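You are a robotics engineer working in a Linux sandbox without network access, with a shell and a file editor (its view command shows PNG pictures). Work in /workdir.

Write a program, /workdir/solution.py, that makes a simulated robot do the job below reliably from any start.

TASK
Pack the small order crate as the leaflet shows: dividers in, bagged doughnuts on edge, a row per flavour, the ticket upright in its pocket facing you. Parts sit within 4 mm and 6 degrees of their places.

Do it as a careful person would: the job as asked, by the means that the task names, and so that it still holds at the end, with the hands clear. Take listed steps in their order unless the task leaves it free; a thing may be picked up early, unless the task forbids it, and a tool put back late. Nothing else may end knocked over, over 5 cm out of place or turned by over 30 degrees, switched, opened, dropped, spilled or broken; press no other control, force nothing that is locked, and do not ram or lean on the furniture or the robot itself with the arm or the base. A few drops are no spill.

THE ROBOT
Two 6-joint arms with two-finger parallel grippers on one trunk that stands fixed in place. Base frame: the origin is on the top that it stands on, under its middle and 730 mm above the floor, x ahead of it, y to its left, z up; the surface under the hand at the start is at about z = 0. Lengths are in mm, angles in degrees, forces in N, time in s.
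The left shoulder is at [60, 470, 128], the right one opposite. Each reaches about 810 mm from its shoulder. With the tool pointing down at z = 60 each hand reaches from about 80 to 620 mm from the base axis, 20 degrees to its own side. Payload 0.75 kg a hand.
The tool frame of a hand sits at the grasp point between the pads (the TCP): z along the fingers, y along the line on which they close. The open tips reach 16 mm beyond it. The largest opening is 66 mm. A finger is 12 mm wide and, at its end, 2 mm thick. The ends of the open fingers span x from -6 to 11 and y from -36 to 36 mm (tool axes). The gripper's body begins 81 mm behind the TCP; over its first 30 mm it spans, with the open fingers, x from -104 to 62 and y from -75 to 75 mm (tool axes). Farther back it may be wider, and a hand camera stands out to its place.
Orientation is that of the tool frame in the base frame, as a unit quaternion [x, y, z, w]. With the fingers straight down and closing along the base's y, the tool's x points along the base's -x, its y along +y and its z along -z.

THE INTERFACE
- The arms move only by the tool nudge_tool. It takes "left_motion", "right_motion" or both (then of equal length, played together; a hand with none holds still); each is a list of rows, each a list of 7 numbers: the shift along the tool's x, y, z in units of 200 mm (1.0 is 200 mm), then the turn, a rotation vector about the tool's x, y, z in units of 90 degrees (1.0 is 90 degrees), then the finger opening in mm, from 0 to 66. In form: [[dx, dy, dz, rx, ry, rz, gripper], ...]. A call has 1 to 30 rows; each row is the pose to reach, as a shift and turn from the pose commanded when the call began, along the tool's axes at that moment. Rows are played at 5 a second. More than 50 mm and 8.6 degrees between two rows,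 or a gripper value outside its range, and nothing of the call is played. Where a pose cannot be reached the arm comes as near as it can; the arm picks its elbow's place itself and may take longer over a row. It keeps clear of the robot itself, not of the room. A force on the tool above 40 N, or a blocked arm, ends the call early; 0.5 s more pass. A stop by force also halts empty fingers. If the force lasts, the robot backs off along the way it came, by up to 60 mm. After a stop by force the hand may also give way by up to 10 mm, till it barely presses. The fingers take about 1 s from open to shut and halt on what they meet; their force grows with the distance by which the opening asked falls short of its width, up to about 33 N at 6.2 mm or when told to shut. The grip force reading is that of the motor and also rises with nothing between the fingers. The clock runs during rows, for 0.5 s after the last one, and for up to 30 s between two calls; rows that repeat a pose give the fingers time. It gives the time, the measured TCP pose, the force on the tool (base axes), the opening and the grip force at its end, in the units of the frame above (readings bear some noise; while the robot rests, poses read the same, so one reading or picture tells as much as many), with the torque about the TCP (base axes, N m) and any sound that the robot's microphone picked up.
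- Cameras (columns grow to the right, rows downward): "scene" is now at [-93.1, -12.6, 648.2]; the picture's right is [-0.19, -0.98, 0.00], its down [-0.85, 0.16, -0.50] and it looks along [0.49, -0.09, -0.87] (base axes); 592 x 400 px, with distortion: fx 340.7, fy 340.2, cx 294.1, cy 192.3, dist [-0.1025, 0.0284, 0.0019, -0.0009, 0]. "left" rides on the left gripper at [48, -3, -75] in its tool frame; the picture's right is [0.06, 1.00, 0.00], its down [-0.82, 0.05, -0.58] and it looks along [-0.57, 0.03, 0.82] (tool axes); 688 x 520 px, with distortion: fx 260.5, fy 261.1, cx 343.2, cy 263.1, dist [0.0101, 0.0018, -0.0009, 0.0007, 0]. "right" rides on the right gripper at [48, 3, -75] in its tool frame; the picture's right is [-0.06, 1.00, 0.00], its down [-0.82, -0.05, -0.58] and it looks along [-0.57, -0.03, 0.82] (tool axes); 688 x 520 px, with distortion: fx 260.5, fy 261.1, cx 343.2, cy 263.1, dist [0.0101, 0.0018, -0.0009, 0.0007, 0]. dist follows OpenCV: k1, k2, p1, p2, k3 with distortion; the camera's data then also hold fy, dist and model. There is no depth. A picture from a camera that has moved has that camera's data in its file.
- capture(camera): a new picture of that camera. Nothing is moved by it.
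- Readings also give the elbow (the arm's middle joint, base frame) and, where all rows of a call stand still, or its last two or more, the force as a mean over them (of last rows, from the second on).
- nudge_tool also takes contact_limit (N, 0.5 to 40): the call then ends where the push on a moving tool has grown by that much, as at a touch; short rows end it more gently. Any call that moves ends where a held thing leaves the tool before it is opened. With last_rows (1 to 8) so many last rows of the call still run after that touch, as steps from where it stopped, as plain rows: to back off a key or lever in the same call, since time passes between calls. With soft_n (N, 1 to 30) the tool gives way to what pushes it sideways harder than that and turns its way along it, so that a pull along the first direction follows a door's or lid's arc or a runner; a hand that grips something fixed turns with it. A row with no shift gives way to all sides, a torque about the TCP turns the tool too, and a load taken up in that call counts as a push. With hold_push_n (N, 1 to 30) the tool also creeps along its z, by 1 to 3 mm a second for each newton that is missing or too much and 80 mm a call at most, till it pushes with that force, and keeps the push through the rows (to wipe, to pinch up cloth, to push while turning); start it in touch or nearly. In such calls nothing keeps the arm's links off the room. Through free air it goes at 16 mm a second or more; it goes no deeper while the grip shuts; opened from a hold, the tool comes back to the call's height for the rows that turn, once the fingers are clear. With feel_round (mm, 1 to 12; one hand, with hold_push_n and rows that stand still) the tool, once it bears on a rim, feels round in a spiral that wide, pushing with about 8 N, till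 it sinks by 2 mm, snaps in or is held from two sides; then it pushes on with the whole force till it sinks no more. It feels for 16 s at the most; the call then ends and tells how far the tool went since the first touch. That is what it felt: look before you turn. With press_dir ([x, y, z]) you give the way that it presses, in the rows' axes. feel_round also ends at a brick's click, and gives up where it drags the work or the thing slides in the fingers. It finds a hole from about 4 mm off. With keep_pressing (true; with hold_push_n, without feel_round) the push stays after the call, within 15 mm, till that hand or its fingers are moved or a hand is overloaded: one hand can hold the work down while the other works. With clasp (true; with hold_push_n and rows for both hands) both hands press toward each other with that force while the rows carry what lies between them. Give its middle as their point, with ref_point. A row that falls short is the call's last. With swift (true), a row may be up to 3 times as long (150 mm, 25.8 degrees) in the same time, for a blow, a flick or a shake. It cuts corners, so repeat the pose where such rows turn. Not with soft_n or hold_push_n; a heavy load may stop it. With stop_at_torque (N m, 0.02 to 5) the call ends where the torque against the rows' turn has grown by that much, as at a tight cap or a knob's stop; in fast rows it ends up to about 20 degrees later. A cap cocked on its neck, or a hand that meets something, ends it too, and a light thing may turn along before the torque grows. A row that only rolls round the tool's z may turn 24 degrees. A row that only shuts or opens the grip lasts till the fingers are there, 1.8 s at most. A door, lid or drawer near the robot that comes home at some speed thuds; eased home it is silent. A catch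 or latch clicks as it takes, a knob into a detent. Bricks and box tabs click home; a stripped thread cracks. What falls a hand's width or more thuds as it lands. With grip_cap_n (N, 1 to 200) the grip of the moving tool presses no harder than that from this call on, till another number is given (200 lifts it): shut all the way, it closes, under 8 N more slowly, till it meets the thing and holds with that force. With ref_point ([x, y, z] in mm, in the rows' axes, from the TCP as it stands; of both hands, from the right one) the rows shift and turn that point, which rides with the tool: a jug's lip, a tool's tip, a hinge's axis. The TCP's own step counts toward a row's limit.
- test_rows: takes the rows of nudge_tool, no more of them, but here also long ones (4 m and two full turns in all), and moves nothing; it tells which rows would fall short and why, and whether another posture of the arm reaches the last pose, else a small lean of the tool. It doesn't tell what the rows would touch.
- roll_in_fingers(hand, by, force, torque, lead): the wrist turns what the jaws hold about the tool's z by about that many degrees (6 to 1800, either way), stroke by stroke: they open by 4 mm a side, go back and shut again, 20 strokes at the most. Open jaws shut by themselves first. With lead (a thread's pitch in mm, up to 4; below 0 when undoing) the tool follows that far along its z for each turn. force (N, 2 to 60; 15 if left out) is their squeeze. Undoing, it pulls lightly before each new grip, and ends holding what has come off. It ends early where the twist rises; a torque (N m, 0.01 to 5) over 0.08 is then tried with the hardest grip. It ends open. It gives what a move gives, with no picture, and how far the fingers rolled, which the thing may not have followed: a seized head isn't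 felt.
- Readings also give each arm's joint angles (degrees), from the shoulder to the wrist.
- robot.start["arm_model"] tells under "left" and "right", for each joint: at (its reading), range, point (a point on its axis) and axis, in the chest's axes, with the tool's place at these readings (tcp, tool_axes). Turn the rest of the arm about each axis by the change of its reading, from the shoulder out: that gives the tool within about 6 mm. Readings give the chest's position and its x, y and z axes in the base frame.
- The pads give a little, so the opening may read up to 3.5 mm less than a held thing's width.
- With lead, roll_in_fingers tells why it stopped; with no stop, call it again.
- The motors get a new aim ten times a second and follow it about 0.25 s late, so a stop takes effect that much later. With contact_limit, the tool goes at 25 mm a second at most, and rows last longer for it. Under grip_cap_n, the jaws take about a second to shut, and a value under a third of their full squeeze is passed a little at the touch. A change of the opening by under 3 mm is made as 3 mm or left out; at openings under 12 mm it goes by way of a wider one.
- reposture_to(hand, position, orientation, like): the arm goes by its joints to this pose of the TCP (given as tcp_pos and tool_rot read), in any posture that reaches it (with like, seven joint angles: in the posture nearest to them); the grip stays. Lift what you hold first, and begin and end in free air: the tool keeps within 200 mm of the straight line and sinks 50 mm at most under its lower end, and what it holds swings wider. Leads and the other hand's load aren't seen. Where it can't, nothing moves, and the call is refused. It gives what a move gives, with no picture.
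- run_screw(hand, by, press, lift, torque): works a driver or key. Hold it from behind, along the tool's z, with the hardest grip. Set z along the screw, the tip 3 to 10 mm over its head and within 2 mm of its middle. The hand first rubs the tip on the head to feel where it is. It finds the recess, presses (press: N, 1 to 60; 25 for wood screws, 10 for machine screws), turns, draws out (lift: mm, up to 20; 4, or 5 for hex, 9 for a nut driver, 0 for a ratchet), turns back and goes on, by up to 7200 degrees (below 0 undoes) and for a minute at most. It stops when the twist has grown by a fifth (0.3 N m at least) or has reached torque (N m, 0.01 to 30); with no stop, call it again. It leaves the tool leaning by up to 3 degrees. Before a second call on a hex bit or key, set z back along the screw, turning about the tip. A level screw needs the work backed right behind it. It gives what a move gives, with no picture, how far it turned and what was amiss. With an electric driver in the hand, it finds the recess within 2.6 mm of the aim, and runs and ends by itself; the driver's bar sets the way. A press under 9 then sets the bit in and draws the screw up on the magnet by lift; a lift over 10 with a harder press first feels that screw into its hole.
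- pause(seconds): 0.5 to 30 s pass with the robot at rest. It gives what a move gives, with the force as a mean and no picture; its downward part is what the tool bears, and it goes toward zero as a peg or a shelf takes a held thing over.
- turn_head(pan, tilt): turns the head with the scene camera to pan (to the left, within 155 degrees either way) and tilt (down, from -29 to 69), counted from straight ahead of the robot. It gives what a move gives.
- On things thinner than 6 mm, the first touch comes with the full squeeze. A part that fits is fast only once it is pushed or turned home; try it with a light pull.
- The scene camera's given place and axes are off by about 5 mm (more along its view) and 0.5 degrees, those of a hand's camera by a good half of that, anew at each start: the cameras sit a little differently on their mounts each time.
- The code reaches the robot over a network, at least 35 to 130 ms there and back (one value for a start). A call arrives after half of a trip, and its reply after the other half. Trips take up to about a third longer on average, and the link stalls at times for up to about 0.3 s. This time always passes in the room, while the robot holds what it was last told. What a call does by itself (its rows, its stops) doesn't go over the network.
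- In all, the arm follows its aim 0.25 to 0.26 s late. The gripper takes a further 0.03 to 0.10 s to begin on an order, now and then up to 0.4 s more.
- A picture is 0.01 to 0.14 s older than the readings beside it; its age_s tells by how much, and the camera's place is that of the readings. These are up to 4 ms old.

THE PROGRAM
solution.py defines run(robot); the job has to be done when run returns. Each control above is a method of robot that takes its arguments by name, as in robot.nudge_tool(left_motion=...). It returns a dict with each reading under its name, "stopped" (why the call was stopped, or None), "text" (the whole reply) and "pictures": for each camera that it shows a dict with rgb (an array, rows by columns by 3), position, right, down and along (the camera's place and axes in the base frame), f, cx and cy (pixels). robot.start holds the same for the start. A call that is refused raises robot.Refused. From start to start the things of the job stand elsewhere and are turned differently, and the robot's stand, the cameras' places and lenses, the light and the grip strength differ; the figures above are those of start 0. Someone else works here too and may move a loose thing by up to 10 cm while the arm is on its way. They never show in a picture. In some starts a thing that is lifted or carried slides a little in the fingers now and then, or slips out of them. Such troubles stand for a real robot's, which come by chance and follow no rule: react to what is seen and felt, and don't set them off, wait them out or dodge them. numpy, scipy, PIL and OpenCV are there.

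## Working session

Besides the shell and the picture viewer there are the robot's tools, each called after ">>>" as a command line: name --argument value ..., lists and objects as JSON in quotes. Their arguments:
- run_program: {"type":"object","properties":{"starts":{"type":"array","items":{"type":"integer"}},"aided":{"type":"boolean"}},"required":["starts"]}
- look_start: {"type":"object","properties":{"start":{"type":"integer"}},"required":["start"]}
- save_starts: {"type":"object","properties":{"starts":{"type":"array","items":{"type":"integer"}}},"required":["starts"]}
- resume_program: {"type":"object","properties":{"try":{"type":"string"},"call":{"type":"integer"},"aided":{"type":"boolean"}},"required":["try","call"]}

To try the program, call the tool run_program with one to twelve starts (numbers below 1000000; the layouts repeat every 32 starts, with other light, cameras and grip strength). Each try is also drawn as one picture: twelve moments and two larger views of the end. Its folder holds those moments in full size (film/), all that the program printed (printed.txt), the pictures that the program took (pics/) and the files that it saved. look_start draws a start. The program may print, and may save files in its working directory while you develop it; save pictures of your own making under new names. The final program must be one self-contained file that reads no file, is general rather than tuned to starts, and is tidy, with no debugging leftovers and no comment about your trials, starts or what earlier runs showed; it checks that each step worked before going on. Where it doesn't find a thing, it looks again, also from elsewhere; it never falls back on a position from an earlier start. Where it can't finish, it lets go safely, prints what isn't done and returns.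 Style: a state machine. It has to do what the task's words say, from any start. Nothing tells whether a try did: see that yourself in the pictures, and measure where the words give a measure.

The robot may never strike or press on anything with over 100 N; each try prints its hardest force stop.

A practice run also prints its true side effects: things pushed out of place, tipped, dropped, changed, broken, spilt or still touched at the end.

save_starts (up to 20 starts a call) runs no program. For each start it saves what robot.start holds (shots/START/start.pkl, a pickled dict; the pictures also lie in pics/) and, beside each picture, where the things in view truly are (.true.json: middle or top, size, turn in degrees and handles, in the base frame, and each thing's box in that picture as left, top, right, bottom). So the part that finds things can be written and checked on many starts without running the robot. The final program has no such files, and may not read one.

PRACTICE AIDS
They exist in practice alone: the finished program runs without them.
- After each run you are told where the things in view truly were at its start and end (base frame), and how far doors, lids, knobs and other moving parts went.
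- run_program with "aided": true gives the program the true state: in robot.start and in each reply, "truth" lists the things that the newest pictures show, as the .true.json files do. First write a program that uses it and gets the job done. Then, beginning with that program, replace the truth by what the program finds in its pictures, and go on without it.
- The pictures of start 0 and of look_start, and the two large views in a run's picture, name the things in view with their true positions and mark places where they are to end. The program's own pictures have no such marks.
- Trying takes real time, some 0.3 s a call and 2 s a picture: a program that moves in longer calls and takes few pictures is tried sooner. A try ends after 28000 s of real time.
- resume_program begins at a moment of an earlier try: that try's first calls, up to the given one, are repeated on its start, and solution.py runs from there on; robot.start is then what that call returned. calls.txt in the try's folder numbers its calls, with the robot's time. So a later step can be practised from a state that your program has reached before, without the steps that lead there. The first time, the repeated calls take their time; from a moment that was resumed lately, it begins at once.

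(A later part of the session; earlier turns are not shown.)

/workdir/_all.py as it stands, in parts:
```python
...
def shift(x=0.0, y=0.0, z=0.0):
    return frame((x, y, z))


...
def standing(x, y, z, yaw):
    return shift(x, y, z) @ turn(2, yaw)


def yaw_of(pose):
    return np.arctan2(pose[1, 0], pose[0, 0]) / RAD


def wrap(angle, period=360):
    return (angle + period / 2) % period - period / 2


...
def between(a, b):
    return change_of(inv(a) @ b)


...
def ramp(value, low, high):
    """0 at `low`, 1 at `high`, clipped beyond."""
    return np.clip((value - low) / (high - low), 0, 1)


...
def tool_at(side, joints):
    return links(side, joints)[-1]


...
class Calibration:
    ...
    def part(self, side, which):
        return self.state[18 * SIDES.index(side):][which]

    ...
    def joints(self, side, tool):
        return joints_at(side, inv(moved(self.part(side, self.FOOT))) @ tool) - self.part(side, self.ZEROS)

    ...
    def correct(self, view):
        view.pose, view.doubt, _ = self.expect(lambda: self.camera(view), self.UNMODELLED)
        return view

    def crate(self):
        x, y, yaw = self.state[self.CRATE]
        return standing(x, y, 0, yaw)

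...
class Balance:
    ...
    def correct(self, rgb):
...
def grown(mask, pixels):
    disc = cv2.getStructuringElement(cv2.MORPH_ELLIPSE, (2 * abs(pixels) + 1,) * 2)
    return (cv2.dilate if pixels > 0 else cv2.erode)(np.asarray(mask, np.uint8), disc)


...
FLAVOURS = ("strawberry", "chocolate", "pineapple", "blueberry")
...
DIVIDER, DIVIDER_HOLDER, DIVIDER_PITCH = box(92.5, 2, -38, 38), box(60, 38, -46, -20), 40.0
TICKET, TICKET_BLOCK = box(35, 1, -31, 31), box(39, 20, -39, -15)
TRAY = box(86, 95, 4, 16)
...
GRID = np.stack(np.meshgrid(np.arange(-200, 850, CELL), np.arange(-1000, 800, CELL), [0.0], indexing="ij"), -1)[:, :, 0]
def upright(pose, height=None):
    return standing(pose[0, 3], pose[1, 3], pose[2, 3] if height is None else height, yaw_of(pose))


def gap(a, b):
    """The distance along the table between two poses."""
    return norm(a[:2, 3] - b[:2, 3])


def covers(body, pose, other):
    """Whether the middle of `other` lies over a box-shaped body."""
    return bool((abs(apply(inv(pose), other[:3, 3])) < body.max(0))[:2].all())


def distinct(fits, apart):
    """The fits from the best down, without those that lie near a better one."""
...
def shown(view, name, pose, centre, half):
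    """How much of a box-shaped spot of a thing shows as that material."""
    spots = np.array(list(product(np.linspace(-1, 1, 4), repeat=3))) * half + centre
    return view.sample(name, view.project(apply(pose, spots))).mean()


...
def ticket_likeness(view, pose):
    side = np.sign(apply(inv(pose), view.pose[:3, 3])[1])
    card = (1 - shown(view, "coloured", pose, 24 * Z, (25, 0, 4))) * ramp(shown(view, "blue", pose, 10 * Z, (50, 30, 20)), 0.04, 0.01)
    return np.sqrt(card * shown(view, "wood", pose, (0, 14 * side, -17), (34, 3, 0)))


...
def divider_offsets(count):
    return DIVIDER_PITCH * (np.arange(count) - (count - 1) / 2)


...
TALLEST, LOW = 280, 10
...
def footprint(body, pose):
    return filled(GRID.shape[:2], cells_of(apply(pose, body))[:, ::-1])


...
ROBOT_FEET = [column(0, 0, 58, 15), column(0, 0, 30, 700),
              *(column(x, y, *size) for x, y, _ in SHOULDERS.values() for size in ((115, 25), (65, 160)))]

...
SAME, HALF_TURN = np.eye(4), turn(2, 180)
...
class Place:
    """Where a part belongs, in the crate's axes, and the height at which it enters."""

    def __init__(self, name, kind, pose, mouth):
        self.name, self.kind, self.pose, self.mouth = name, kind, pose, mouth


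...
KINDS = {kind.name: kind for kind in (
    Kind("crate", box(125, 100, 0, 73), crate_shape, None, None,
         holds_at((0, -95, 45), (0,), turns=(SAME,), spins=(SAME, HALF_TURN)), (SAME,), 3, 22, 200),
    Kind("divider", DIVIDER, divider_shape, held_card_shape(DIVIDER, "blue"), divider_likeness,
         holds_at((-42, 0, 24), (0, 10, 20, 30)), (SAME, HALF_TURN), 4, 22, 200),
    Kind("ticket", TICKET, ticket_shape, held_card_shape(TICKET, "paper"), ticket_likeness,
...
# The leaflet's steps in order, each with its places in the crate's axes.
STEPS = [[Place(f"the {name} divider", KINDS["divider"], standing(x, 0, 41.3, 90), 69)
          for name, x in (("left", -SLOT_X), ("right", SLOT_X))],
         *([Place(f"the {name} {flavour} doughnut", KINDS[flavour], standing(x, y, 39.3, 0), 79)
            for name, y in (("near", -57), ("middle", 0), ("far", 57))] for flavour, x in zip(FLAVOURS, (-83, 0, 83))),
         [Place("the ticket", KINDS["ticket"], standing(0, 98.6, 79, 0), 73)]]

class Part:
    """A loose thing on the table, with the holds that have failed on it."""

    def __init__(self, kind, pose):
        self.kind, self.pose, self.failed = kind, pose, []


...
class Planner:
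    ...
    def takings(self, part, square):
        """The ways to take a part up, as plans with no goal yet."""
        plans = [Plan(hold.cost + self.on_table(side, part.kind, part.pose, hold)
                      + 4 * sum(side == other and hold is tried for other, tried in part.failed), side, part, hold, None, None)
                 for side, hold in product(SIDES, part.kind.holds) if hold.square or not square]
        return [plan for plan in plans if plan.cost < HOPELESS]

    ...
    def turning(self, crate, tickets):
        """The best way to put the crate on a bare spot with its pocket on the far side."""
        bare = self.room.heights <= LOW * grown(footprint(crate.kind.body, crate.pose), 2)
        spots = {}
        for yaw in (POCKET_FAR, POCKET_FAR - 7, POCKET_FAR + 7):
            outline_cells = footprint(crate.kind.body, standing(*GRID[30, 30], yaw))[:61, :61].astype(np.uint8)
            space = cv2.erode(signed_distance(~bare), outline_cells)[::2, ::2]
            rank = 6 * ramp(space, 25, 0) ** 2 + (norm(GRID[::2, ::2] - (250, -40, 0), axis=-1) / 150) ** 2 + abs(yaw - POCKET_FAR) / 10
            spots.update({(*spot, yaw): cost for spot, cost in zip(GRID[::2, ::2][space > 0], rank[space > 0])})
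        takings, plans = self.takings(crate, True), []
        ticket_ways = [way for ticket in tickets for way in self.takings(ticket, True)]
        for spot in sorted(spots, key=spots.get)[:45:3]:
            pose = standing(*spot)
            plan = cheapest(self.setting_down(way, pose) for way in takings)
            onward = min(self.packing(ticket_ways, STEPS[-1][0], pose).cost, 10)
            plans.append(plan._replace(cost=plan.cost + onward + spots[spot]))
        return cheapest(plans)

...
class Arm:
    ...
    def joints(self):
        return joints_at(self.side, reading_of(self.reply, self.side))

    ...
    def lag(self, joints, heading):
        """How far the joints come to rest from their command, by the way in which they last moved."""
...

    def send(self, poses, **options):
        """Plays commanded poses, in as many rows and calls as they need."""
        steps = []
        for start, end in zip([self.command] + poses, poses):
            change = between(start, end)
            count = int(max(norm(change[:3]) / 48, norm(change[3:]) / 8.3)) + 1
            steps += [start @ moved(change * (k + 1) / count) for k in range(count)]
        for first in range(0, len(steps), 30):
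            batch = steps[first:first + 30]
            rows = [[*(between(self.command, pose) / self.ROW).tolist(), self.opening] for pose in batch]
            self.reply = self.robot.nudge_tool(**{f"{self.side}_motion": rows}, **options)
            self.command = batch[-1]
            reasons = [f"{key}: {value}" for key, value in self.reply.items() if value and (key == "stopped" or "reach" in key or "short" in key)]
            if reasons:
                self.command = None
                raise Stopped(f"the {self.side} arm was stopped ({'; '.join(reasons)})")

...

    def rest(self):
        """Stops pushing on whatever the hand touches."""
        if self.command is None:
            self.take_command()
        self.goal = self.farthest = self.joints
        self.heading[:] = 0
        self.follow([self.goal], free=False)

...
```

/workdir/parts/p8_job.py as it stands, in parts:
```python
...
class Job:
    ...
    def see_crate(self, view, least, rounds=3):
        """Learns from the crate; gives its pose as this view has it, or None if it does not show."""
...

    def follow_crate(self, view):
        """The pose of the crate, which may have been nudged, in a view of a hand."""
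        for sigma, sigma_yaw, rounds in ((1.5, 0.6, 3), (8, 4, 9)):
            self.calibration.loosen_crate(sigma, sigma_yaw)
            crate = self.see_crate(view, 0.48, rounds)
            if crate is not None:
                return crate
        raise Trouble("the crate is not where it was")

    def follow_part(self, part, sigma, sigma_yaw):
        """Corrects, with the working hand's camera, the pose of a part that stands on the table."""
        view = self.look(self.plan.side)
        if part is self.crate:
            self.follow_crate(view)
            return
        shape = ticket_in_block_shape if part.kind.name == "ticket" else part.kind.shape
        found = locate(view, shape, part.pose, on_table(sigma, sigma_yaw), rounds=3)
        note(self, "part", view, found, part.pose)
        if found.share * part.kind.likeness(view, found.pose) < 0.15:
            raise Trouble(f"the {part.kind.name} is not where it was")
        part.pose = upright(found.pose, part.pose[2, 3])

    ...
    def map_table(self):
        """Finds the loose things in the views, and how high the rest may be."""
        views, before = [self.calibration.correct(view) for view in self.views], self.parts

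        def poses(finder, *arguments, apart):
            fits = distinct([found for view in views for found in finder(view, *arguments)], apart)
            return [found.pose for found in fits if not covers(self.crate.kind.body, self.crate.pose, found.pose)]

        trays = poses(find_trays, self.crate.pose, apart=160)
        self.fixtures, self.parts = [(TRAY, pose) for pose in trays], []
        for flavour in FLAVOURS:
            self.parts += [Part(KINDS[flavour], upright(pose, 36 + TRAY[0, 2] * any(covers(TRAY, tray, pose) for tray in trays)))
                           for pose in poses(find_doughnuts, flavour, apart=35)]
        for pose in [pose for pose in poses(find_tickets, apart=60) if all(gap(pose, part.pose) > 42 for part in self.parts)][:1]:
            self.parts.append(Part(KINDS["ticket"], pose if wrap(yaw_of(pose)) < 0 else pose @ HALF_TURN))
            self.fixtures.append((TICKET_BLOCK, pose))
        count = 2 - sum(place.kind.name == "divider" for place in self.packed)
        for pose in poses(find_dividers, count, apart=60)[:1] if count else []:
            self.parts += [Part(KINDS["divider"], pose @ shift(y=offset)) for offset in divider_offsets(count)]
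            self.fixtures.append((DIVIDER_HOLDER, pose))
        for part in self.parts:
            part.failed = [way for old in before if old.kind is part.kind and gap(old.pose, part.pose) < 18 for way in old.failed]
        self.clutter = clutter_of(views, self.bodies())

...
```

View /workdir/pics/a.png

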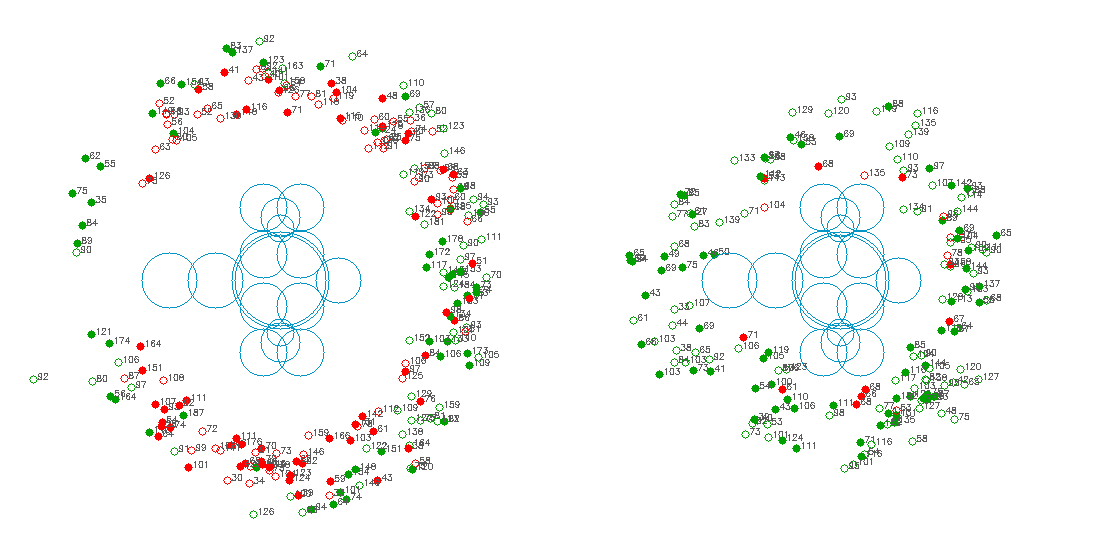

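```bash
cd /workdir && export OMP_NUM_THREADS=1 OPENBLAS_NUM_THREADS=1; python - <<'E'
def sub(p,*pairs):
    s=open(p).read()
    for a,b in pairs:
        assert a in s,(p,a)
        s=s.replace(a,b)
    open(p,'w').write(s)
open('sub.py','w').write('''def sub(p,*pairs):
    import glob
    p=glob.glob('/workdir/parts/'+p+'*')[0] if len(p)==2 else p
    s=open(p).read()
    for a,b in pairs:
        assert a in s,(p,a)
        s=s.replace(a,b)
    open(p,'w').write(s)
''')
from sub import sub
sub('p6',('((115, 25), (65, 160))','((115, 25), (80, 175))'),
('''and the height at which it enters."""

    def __init__(self, name, kind, pose, mouth):
        self.name, self.kind, self.pose, self.mouth = name, kind, pose, mouth''','''the height at which it enters, and how far aside it shows best."""

    def __init__(self, name, kind, pose, mouth, aside=SAME):
        self.name, self.kind, self.pose, self.mouth, self.aside = name, kind, pose, mouth, aside'''),
('standing(x, 0, 41.3, 90), 69)','standing(x, 0, 41.3, 90), 69, shift(x=x / 2))'),
('standing(0, 98.6, 79, 0), 73)','standing(0, 98.6, 79, 0), 73, shift(y=16))'),
('with the holds that have failed on it.','with the holds that have failed on it and what they cost now.'),
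('+ 4 * sum(side == other and hold is tried for other, tried in part.failed)','+ sum(cost for other, tried, cost in part.failed if other == side and tried is hold)'),
('''        bare = self.room.heights <= LOW * grown(footprint(crate.kind.body, crate.pose), 2)
''','''        hidden = footprint(crate.kind.body, crate.pose) | footprint(crate.kind.body, shift(x=35) @ crate.pose)
        bare = self.room.heights <= LOW * grown(hidden, 3)
'''),
('''zip(GRID[::2, ::2][space > 0], rank[space > 0])})''','''zip(GRID[::2, ::2][rank < 7], rank[rank < 7])})'''),
('rank = 6 * ramp(space, 25, 0) ** 2 +','rank = 7 * ramp(space, 25, 0) ** 2 +'),
)
sub('p7',('''    def rest(self):''','''    def allows(self, tools):
        """Whether the robot itself would go through these poses."""
        commands = [tool_at(self.side, joints - self.lag(joints, 0)) for joints in (self.calibration.joints(self.side, tool) for tool in tools)]
        reply = self.robot.test_rows(**{f"{self.side}_motion": self.rows(commands)})
        return not any("short" in key for key in reply)

    def rest(self):'''),
('''            rows = [[*(between(self.command, pose) / self.ROW).tolist(), self.opening] for pose in batch]
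            self.reply = self.robot.nudge_tool(**{f"{self.side}_motion": rows}, **options)''','''            self.reply = self.robot.nudge_tool(**{f"{self.side}_motion": self.rows(batch)}, **options)'''),
('''    def send(self''','''    def rows(self, poses):
        return [[*(between(self.command, pose) / self.ROW).tolist(), self.opening] for pose in poses]

    def send(self'''))
sub('p5',('''card = (1 - shown(view, "coloured", pose, 24 * Z, (25, 0, 4))) * ramp(shown(view, "blue", pose, 10 * Z, (50, 30, 20)), 0.04, 0.01)
    return np.sqrt(card *''','''card = np.prod([1 - shown(view, name, pose, 24 * Z, (25, 0, 4)) for name in ("coloured", "table")])
    no_divider = ramp(shown(view, "blue", pose, 10 * Z, (50, 30, 20)), 0.04, 0.01)
    return np.sqrt(card * no_divider *'''))
sub('p8',('''        for sigma, sigma_yaw, rounds in ((1.5, 0.6, 3), (8, 4, 9)):''','''        for sigma, sigma_yaw, rounds, share in ((1.5, 0.6, 3, 0.55), (8, 4, 9, least)):'''),
('def follow_crate(self, view):','def follow_crate(self, view, least=0.45):'),
('self.see_crate(view, 0.48, rounds)','self.see_crate(view, share, rounds)'),
('''            self.follow_crate(view)
            return
''','''            self.follow_crate(view, 0.33)
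            return
'''),
('''        views, before = [self.calibration.correct(view) for view in self.views], self.parts

        def poses(finder, *arguments, apart):
            fits = distinct([found for view in views for found in finder(view, *arguments)], apart)
            return [found.pose for found in fits if not covers(self.crate.kind.body, self.crate.pose, found.pose)]

        trays = poses(find_trays, self.crate.pose, apart=160)
        self.fixtures, self.parts = [(TRAY, pose) for pose in trays], []
        for flavour in FLAVOURS:
            self.parts += [Part(KINDS[flavour], upright(pose, 36 + TRAY[0, 2] * any(covers(TRAY, tray, pose) for tray in trays)))
                           for pose in poses(find_doughnuts, flavour, apart=35)]
        for pose in [pose for pose in poses(find_tickets, apart=60) if all(gap(pose, part.pose) > 42 for part in self.parts)][:1]:
            self.parts.append(Part(KINDS["ticket"], pose if wrap(yaw_of(pose)) < 0 else pose @ HALF_TURN))
            self.fixtures.append((TICKET_BLOCK, pose))
        count = 2 - sum(place.kind.name == "divider" for place in self.packed)
        for pose in poses(find_dividers, count, apart=60)[:1] if count else []:
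            self.parts += [Part(KINDS["divider"], pose @ shift(y=offset)) for offset in divider_offsets(count)]
            self.fixtures.append((DIVIDER_HOLDER, pose))
''','''        views, before = [self.calibration.correct(view) for view in self.views], self.parts
        self.parts = []

        def wanted(name):
            return sum(place.kind.name == name and place not in self.packed for step in STEPS for place in step)

        def poses(count, apart, finder, *arguments):
            """What the head's views show outside the crate; the hands' views only make up the count."""
            found = []
            for view_set in (views[:self.head_views], views[self.head_views:]):
                fits = [seen for view in view_set if len(found) < max(count, not view_set) for seen in finder(view, *arguments)]
            return found

        trays = poses(0, 160, find_trays, self.crate.pose)
''')
)
E
grep -n "def map_table" -A24 parts/p8_job.py | head -5
```

```text
142:    def map_table(self):
143-        """Finds the loose things in the views, and how high the rest may be."""
144-        views, before = [self.calibration.correct(view) for view in self.views], self.parts
145-        self.parts = []
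146-
```

```bash
cd /workdir && sed -n 1,40p parts/p8_job.py && sed -n 112,170p parts/p8_job.py
```

```text
# ---------------------------------------------------------------------------- the job

HOME = np.array([0.0, -20, 95, 0, 75, 0])
TUCKED = np.array([-10.0, 90, 0, 100])
HEAD_TURNS = (((0, 60), (42, 58), (-42, 58)), ((15, 50), (70, 62), (-70, 62), (-15, 68)))
DITHER = ((0, 0), (0, 1.2), (0, -1.2), (1.2, 0), (-1.2, 0), (0, 2.4), (0, -2.4))
PATIENCE = 6        # troubles in a row before a step is left undone


class Job:
    """The states of the job. Each is a method that returns the name of the next."""

    def __init__(self, robot):
        self.robot = robot
        self.balances = {camera: Balance() for camera in ("scene", *SIDES)}
        pictures = robot.start["pictures"]
        self.calibration = Calibration({side: inv(reading_of(robot.start, side)) @ View(side, pictures[side], self.balances[side]).stated
                                        for side in SIDES})
        self.arms = {side: Arm(robot, side, self.calibration) for side in SIDES}
        self.views, self.clutter, self.calibrated = [], None, False
        self.crate = Part(KINDS["crate"], None)
        self.parts, self.fixtures = [], []
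        self.packed, self.skipped = [], []
        self.plan, self.grip, self.seat = NO_PLAN, None, None
        self.troubles = self.misses = 0

    # ------------------------------------------------------------------ knowing and seeing

    @property
    def arm(self):
        return self.arms[self.plan.side]

    @property
    def load(self):
        return NO_LOAD if self.grip is None else load_of(self.plan.part.kind, self.grip)

    def bodies(self, without=None):
        loose = [(part.kind.body, part.pose) for part in [self.crate] + self.parts if part is not without and part.pose is not None]
        return self.fixtures + loose + [(place.kind.body, self.crate.pose @ place.pose) for place in self.packed]

        note(self, "held", view, found, guess, still, slid)
        if found.share > 0.2:
            self.grip = inv(mount @ found.pose)

    def look_around(self, thoroughly):
        """Takes new views of the table: with the head, and if need be with the hands too."""
        self.views = []
        for pan, tilt in HEAD_TURNS[0] + HEAD_TURNS[1] * thoroughly:
            self.robot.turn_head(pan=pan, tilt=tilt)
            self.views.append(self.look("scene"))
        if self.clutter is None:
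            self.clutter = clutter_of(self.views, [])
        for side, waist, roll in product(SIDES * thoroughly, (0, 45, 90), (0, 160)):
            joints = np.r_[waist * -np.sign(SHOULDERS[side][1]), TUCKED, roll]
            if self.grip is None and self.planner().strain(side, joints) < 3:
                self.go(side, joints)
                self.views.append(self.look(side))

    def spot_crate(self):
        """Finds the crate anew in the views."""
        before = self.crate.pose
        for view in self.views:
            pose = find_crate(view)
            if pose is not None:
                flipped = before is not None and abs(wrap(yaw_of(pose) - yaw_of(before))) > 90
                self.calibration.set_crate(pose @ turn(2, 180 * flipped), 12, 1.5)
                if self.see_crate(view, 0.25) is not None:
                    return
        raise Trouble("the crate is not in sight")

    def map_table(self):
        """Finds the loose things in the views, and how high the rest may be."""
        views, before = [self.calibration.correct(view) for view in self.views], self.parts
        self.parts = []

        def wanted(name):
            return sum(place.kind.name == name and place not in self.packed for step in STEPS for place in step)

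        def poses(count, apart, finder, *arguments):
            """What the head's views show outside the crate; the hands' views only make up the count."""
            found = []
            for view_set in (views[:self.head_views], views[self.head_views:]):
                fits = [seen for view in view_set if len(found) < max(count, not view_set) for seen in finder(view, *arguments)]
            return found

        trays = poses(0, 160, find_trays, self.crate.pose)
        for part in self.parts:
            part.failed = [way for old in before if old.kind is part.kind and gap(old.pose, part.pose) < 18 for way in old.failed]
        self.clutter = clutter_of(views, self.bodies())

    # ------------------------------------------------------------------ moving

    def go(self, side, joints):
        """Moves an arm through the open, once the other is out of its way."""
        for arm, end in [(other, HOME) for other in self.arms.values() if other.side != side] + [(self.arms[side], joints)]:
            if abs(arm.goal - end).max() > 0.5:
                arm.travel(self.planner().route(arm.side, arm.goal, end, self.load if arm.side == self.plan.side else NO_LOAD))

    def go_to(self, side, tool):
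```

```bash
cd /workdir && ls -la parts && wc -l parts/*.py && cat build.py
```

```text
total 92
drwxr-xr-x 2 agent agent  4096 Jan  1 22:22 .
drwxr-xr-x 8 agent agent  4096 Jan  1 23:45 ..
-rw-r--r-- 1 agent agent  2323 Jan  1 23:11 p1_geometry.py
-rw-r--r-- 1 agent agent  4753 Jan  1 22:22 p2_kinematics.py
-rw-r--r-- 1 agent agent 12035 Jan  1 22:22 p3_vision.py
-rw-r--r-- 1 agent agent  7524 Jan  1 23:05 p4_shapes.py
-rw-r--r-- 1 agent agent  6022 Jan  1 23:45 p5_search.py
-rw-r--r-- 1 agent agent 15937 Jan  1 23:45 p6_plan.py
-rw-r--r-- 1 agent agent  7321 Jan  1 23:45 p7_arm.py
-rw-r--r-- 1 agent agent 19297 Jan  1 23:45 p8_job.py
   92 parts/p1_geometry.py
  109 parts/p2_kinematics.py
  220 parts/p3_vision.py
  148 parts/p4_shapes.py
  133 parts/p5_search.py
  293 parts/p6_plan.py
  151 parts/p7_arm.py
  408 parts/p8_job.py
 1554 total
import glob,sys
def source(skip=()):
    return ''.join(open(f).read() for f in sorted(glob.glob('/workdir/parts/p*.py')) if not any(k in f for k in skip))
if __name__=='__main__':
    s=source()+''.join(open(f).read() for f in sys.argv[1:])
    open('/workdir/solution.py','w').write(s.rstrip()+'\n')
```

```bash
cd /workdir && cat parts/p8_job.py
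```

```text
# ---------------------------------------------------------------------------- the job

HOME = np.array([0.0, -20, 95, 0, 75, 0])
TUCKED = np.array([-10.0, 90, 0, 100])
HEAD_TURNS = (((0, 60), (42, 58), (-42, 58)), ((15, 50), (70, 62), (-70, 62), (-15, 68)))
DITHER = ((0, 0), (0, 1.2), (0, -1.2), (1.2, 0), (-1.2, 0), (0, 2.4), (0, -2.4))
PATIENCE = 6        # troubles in a row before a step is left undone


class Job:
    """The states of the job. Each is a method that returns the name of the next."""

    def __init__(self, robot):
        self.robot = robot
        self.balances = {camera: Balance() for camera in ("scene", *SIDES)}
        pictures = robot.start["pictures"]
        self.calibration = Calibration({side: inv(reading_of(robot.start, side)) @ View(side, pictures[side], self.balances[side]).stated
                                        for side in SIDES})
        self.arms = {side: Arm(robot, side, self.calibration) for side in SIDES}
        self.views, self.clutter, self.calibrated = [], None, False
        self.crate = Part(KINDS["crate"], None)
        self.parts, self.fixtures = [], []
        self.packed, self.skipped = [], []
        self.plan, self.grip, self.seat = NO_PLAN, None, None
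        self.troubles = self.misses = 0

    # ------------------------------------------------------------------ knowing and seeing

    @property
    def arm(self):
        return self.arms[self.plan.side]

    @property
    def load(self):
        return NO_LOAD if self.grip is None else load_of(self.plan.part.kind, self.grip)

    def bodies(self, without=None):
        loose = [(part.kind.body, part.pose) for part in [self.crate] + self.parts if part is not without and part.pose is not None]
        return self.fixtures + loose + [(place.kind.body, self.crate.pose @ place.pose) for place in self.packed]

    def planner(self, without=None):
        if without is None and self.grip is not None:
            without = self.plan.part
        return Planner(self.calibration, Room(self.clutter, self.bodies(without)))

    def open_places(self):
        """The empty places of the first step of the leaflet that has any."""
        steps = ([place for place in step if place not in self.packed + self.skipped] for step in STEPS)
        return next((places for places in steps if places), [])

    def holding(self):
        kind = self.plan.part.kind
        return kind.width / 2 - 0.7 < self.arm.width < kind.width + 6

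    def look(self, camera):
        picture = self.robot.capture(camera=camera)["pictures"][camera]
        return self.calibration.correct(View(camera, picture, self.balances[camera]))

    def see_fingers(self, view, opening):
        """Learns from the fingers how the camera sits on the hand."""
        expected = self.calibration.expect(lambda: inv(self.calibration.mount(view.camera)), spread(0.1, 0.1, 0.1, 0.02, 0.02, 0.02))
        found = fit(view, finger_shape(opening), *expected[:2])
        note(self, "fingers", view, found)
        if found.share > 0.4:
            self.calibration.learn(expected, found)

    def see_crate(self, view, least, rounds=3):
        """Learns from the crate; gives its pose as this view has it, or None if it does not show."""
        def model():
            return inv(self.calibration.camera(view)) @ self.calibration.crate()

        lever = carry(inv(model()))
        expected = self.calibration.expect(model, lever @ Calibration.UNMODELLED @ lever.T)
        found = fit(view, crate_shape, *expected[:2], crate_outline, rounds)
        note(self, "crate", view, found, expected[0])
        if found.share < least:
            return None
        self.calibration.learn(expected, found)
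        self.crate.pose = self.calibration.crate()
        return self.calibration.correct(view).pose @ found.pose

    def follow_crate(self, view, least=0.45):
        """The pose of the crate, which may have been nudged, in a view of a hand."""
        for sigma, sigma_yaw, rounds, share in ((1.5, 0.6, 3, 0.55), (8, 4, 9, least)):
            self.calibration.loosen_crate(sigma, sigma_yaw)
            crate = self.see_crate(view, share, rounds)
            if crate is not None:
                return crate
        raise Trouble("the crate is not where it was")

    def follow_part(self, part, sigma, sigma_yaw):
        """Corrects, with the working hand's camera, the pose of a part that stands on the table."""
        view = self.look(self.plan.side)
        if part is self.crate:
            self.follow_crate(view, 0.33)
            return
        shape = ticket_in_block_shape if part.kind.name == "ticket" else part.kind.shape
        found = locate(view, shape, part.pose, on_table(sigma, sigma_yaw), rounds=3)
        note(self, "part", view, found, part.pose)
        if found.share * part.kind.likeness(view, found.pose) < 0.15:
            raise Trouble(f"the {part.kind.name} is not where it was")
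        part.pose = upright(found.pose, part.pose[2, 3])

    def follow_grip(self, view):
        """Corrects how the part sits in the fingers, where it may have slid or swung."""
        kind, mount = self.plan.part.kind, self.calibration.mount(view.camera)
        guess, lever = inv(self.grip @ mount), carry(self.grip @ frame(PINCH))
        still, slid = (fit(view, kind.held_shape, guess, lever @ spread(along, 0.2, down, 0.3, swing, 0.3) @ lever.T, rounds=3)
                       for along, down, swing in ((0.7, 0.7, 0.4), (4, 6, 7)))
        moved_by = norm(apply(inv(guess) @ slid.pose, kind.body) - kind.body, axis=1).mean()
        found = slid if slid.score > still.score + 5 and moved_by > 1.5 + kind.width / 14 else still
        note(self, "held", view, found, guess, still, slid)
        if found.share > 0.2:
            self.grip = inv(mount @ found.pose)

    def look_around(self, thoroughly):
        """Takes new views of the table: with the head, and if need be with the hands too."""
        self.views = []
        for pan, tilt in HEAD_TURNS[0] + HEAD_TURNS[1] * thoroughly:
            self.robot.turn_head(pan=pan, tilt=tilt)
            self.views.append(self.look("scene"))
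        if self.clutter is None:
            self.clutter = clutter_of(self.views, [])
        for side, waist, roll in product(SIDES * thoroughly, (0, 45, 90), (0, 160)):
            joints = np.r_[waist * -np.sign(SHOULDERS[side][1]), TUCKED, roll]
            if self.grip is None and self.planner().strain(side, joints) < 3:
                self.go(side, joints)
                self.views.append(self.look(side))

    def spot_crate(self):
        """Finds the crate anew in the views."""
        before = self.crate.pose
        for view in self.views:
            pose = find_crate(view)
            if pose is not None:
                flipped = before is not None and abs(wrap(yaw_of(pose) - yaw_of(before))) > 90
                self.calibration.set_crate(pose @ turn(2, 180 * flipped), 12, 1.5)
                if self.see_crate(view, 0.25) is not None:
                    return
        raise Trouble("the crate is not in sight")

    def map_table(self):
        """Finds the loose things in the views, and how high the rest may be."""
        views, before = [self.calibration.correct(view) for view in self.views], self.parts
        self.parts = []

        def wanted(name):
            return sum(place.kind.name == name and place not in self.packed for step in STEPS for place in step)

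        def poses(count, apart, finder, *arguments):
            """What the head's views show outside the crate; the hands' views only make up the count."""
            found = []
            for view_set in (views[:self.head_views], views[self.head_views:]):
                fits = [seen for view in view_set if len(found) < max(count, not view_set) for seen in finder(view, *arguments)]
            return found

        trays = poses(0, 160, find_trays, self.crate.pose)
        for part in self.parts:
            part.failed = [way for old in before if old.kind is part.kind and gap(old.pose, part.pose) < 18 for way in old.failed]
        self.clutter = clutter_of(views, self.bodies())

    # ------------------------------------------------------------------ moving

    def go(self, side, joints):
        """Moves an arm through the open, once the other is out of its way."""
        for arm, end in [(other, HOME) for other in self.arms.values() if other.side != side] + [(self.arms[side], joints)]:
            if abs(arm.goal - end).max() > 0.5:
                arm.travel(self.planner().route(arm.side, arm.goal, end, self.load if arm.side == self.plan.side else NO_LOAD))

    def go_to(self, side, tool):
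        self.go(side, self.calibration.joints(side, tool))

    def above(self, tool, rise):
        high = self.planner().above(self.plan.side, tool, rise, self.load)[1]
        if high is None:
            raise Trouble("the place is out of reach")
        return high

    def withdraw(self, rise):
        """Goes straight up from between things, then on to the height for carrying."""
        start = self.calibration.tool(self.plan.side, self.arm.goal)
        self.arm.glide(shift(z=35) @ start, 5, free=False)
        self.arm.glide(self.above(start, rise), 12)

    def view_crate(self, side, tilt=0, roll=0):
        """Takes a view in which a hand's camera has the whole crate before it."""
        middle = apply(self.crate.pose, 40 * Z)
        way, planner = middle - SHOULDERS[side], self.planner()
        base = frame(middle) @ turn(2, np.arctan2(way[1], way[0]) / RAD) @ turn(0, tilt)
        poses = [(lean, base @ turn(1, -lean) @ DOWN @ turn(2, roll) @ shift(25, 0, -190)) for lean in range(-10, 65, 5)]
        self.go_to(side, min(poses, key=lambda pair: (pair[0] / 30) ** 2 + planner.strain_at(side, pair[1]))[1])
        return self.look(side)

    def nearest_first(self):
        return sorted(SIDES, key=lambda side: gap(frame(SHOULDERS[side]), self.crate.pose))

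    # ------------------------------------------------------------------ the states

    def start(self):
        for arm in self.arms.values():
            arm.travel([np.r_[arm.goal[0], TUCKED, arm.goal[5]], HOME])
        return "survey"

    def survey(self):
        if self.clutter is not None:
            self.go(SIDES[0], HOME)
        self.look_around(thoroughly=self.troubles > 1)
        self.spot_crate()
        if not self.calibrated:
            self.clutter = clutter_of(self.views, self.bodies())
            return "calibrate"
        if self.grip is None:
            self.map_table()
        return "choose"

    def calibrate(self):
        """Each hand looks at its fingers and, from three sides, at the crate."""
        pocket = 0
        for side in self.nearest_first():
            sightings = 0
            for tilt, roll, opening in ((0, 0, 66), (14, 50, 41), (-14, -50, 54), (10, -25, 66), (-10, 25, 48)):
                if sightings < 3:
                    self.arms[side].opening = opening
                    view = self.view_crate(side, tilt, roll)
                    self.see_fingers(view, self.arms[side].width)
                    self.views.append(view)
                    crate = self.see_crate(view, 0.55, 9)
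                    if crate is not None:
                        sightings += 1
                        pocket += sum(sign * shown(view, "blue", crate, (0, sign * 101, 71), (30, 1.5, 1)) for sign in (1, -1))
            if sightings < 2:
                raise Trouble(f"the {side} camera does not make out the crate")
        note(self, "pocket", None, pocket)
        self.calibration.state[Calibration.CRATE][2] += 180 * (pocket < 0)
        self.crate.pose, self.calibrated = self.calibration.crate(), True
        self.map_table()
        return "choose"

    def choose(self):
        places = self.open_places()
        if not places:
            return "inspect"
        if self.grip is not None:
            return self.choose_for_held(places)
        if not self.packed and abs(wrap(yaw_of(self.crate.pose) - POCKET_FAR)) > 15:
            tickets = [part for part in self.parts if part.kind.name == "ticket"]
            plan = self.planner(self.crate).turning(self.crate, tickets)
        else:
            parts = [part for part in self.parts if part.kind is places[0].kind]
            if not parts:
                raise Trouble(f"no {places[0].kind.name} is in sight")
            plan = self.planner().next_move(parts, places, self.crate.pose)
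        note(self, "plan", None, plan)
        if plan.cost > HOPELESS:
            raise Trouble("no arm can make the next move")
        self.plan, self.misses = plan, 0
        return "approach"

    def choose_for_held(self, places):
        """Packs what is in the hand if it can; else it goes back to where it stood."""
        planner, held = self.planner(), self.plan._replace(cost=0, hold=self.plan.hold._replace(tool=self.grip))
        plan = cheapest(planner.packing([held], place, self.crate.pose) for place in places if place.kind is held.part.kind)
        if plan.cost < HOPELESS and held.hold.square and self.misses < len(DITHER):
            self.plan = plan
            return "align"
        held.part.failed.append((held.side, self.plan.hold))
        self.plan = self.plan._replace(goal=held.part.pose, place=None)
        return "set_down"

    def approach(self):
        """Looks at the part from above; plans anew if it is not as it was thought to be."""
        part, hold = self.plan.part, self.plan.hold
        before = part.pose
        self.arm.opening = part.kind.opening
        self.go_to(self.plan.side, self.above(part.pose @ hold.tool @ shift(z=-50), rise_of(part.kind, part.pose) - 40))
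        self.follow_part(part, 7, 10)
        return "choose" if gap(before, part.pose) > 20 or abs(between(before, part.pose)[5]) > 12 else "grasp"

    def grasp(self):
        part, hold, arm = self.plan.part, self.plan.hold, self.arm
        tips = apply(part.pose @ hold.tool, [(PINCH[0], side * (part.kind.opening / 2 + 6), -4) for side in (-1, 1)])
        if self.planner(part).room.clearance(np.c_[tips, (6, 6)]) < 6:
            arm.opening = min(part.kind.opening, part.kind.width + 9)
        arm.glide(shift(z=25) @ part.pose @ hold.tool @ shift(z=-25), 12)
        self.follow_part(part, 2, 3)
        part.failed.append((arm.side, hold))
        arm.settle(shift(z=30 + 10 * (part is self.crate)) @ part.pose @ hold.tool)
        if not arm.lower(part.pose @ hold.tool, 3):
            raise Trouble(f"the fingers landed on the {part.kind.name}")
        arm.rest()
        arm.grip(0, part.kind.force)
        note(self, "grasp", None, arm.width)
        if not self.holding():
            raise Trouble(f"the fingers missed the {part.kind.name}")
        part.failed.pop()
        self.grip = hold.tool @ moved(between(part.pose @ hold.tool, arm.tool) * ([1, 0, 1, 0, 1, 0] if hold.square else 1))
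        self.withdraw(rise_of(part.kind, part.pose))
        return "align" if self.plan.place else "set_down"

    def set_down(self):
        part, goal, arm = self.plan.part, self.plan.goal, self.arm
        self.go_to(arm.side, self.above(goal @ self.grip, rise_of(part.kind, goal)))
        view = self.look(arm.side)
        if part is not self.crate and self.plan.hold.square:
            self.follow_grip(view)
        note(self, "carried", None, None)
        arm.glide(shift(z=25) @ goal @ self.grip, 10)
        arm.lower(goal @ self.grip, 1)
        arm.rest()
        part.pose = upright(arm.tool @ inv(self.grip), goal[2, 3])
        arm.grip(part.kind.opening)
        self.grip = None
        self.withdraw(rise_of(part.kind, goal))
        if part is self.crate:
            self.calibration.set_crate(part.pose, 5, 3)
            self.follow_crate(self.view_crate(arm.side))
        return "choose"

    def align(self):
        """Brings the part over its place, and sees how the two lie to each other."""
        place, arm, kind = self.plan.place, self.arm, self.plan.part.kind
        seat = min((place.pose @ side for side in kind.turns), key=lambda pose: abs(between(self.plan.goal, self.crate.pose @ pose)[5]))
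        self.go_to(arm.side, shift(z=rise_of(kind, seat)) @ self.crate.pose @ shift(y=16 * (kind.name == "ticket")) @ seat @ self.grip)
        view = self.look(arm.side)
        self.seat = self.follow_crate(view) @ seat
        self.follow_grip(view)
        if not self.holding():
            raise Trouble(f"the {kind.name} has left the fingers")
        return "insert"

    def insert(self):
        place, arm, kind = self.plan.place, self.arm, self.plan.part.kind
        depth = place.mouth - place.pose[2, 3] - kind.body[:, 2].min()
        seat = self.seat @ shift(*DITHER[self.misses])

        def tool(height):
            return seat @ shift(z=height) @ self.grip

        for _ in range(3):
            arm.settle(tool(depth + 7))
            miss = change_of(inv(seat @ shift(z=depth + 7)) @ arm.tool @ inv(self.grip))
            if abs(miss[1]) < 0.7 and abs(miss[0]) < 1.5:
                break
        note(self, "hover", None, miss)
        entered = arm.lower(tool(depth - 7), 3.5)
        note(self, "entered", None, entered)
        seated = entered and (arm.lower(tool(0), 1.5) or arm.tool[2, 3] - tool(0)[2, 3] < 4)
        note(self, "seated", None, seated)
        arm.rest()
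        if not seated:
            arm.glide(tool(depth + 20), 5, free=False)
            self.misses += 1
            if self.misses == len(DITHER):
                raise Trouble(f"{place.name} does not go in")
            return "align"
        arm.grip(max(kind.width + 6, 14))
        self.parts.remove(self.plan.part)
        self.packed.append(place)
        self.grip = None
        self.withdraw(75)
        return "check"

    def check(self):
        view, place = self.look(self.plan.side), self.plan.place
        crate = self.follow_crate(view)
        found = locate(view, place.kind.shape, crate @ place.pose, on_table(2, 3))
        note(self, "check", view, found, crate @ place.pose)
        self.troubles = 0
        return "choose"

    def recover(self):
        """Frees the working hand from whatever it is among."""
        if self.plan.side:
            arm = self.arm
            arm.rest()
            if self.grip is not None and not self.holding():
                self.grip = None
            if self.grip is None and arm.opening == 0:
                arm.grip(self.plan.part.kind.opening)
            if arm.tool[2, 3] < 150:
                self.withdraw(max(170 - arm.tool[2, 3], 40))
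        if self.troubles > PATIENCE:
            self.skipped += self.open_places()
            self.troubles = 0
        return "survey" if self.open_places() else "finish"

    def inspect(self):
        self.view_crate(self.nearest_first()[0])
        return "finish"

    def finish(self):
        self.go(SIDES[0], HOME)
        for place in self.skipped:
            print(f"Not done: {place.name}")
        return None


def run(robot):
    job, state = Job(robot), "start"
    while state:
        try:
            state = getattr(job, state)()
        except (Trouble, robot.Refused) as trouble:
            note(job, "TROUBLE", None, f"{state}: {trouble}")
            job.troubles += 1
            state = "recover"
```

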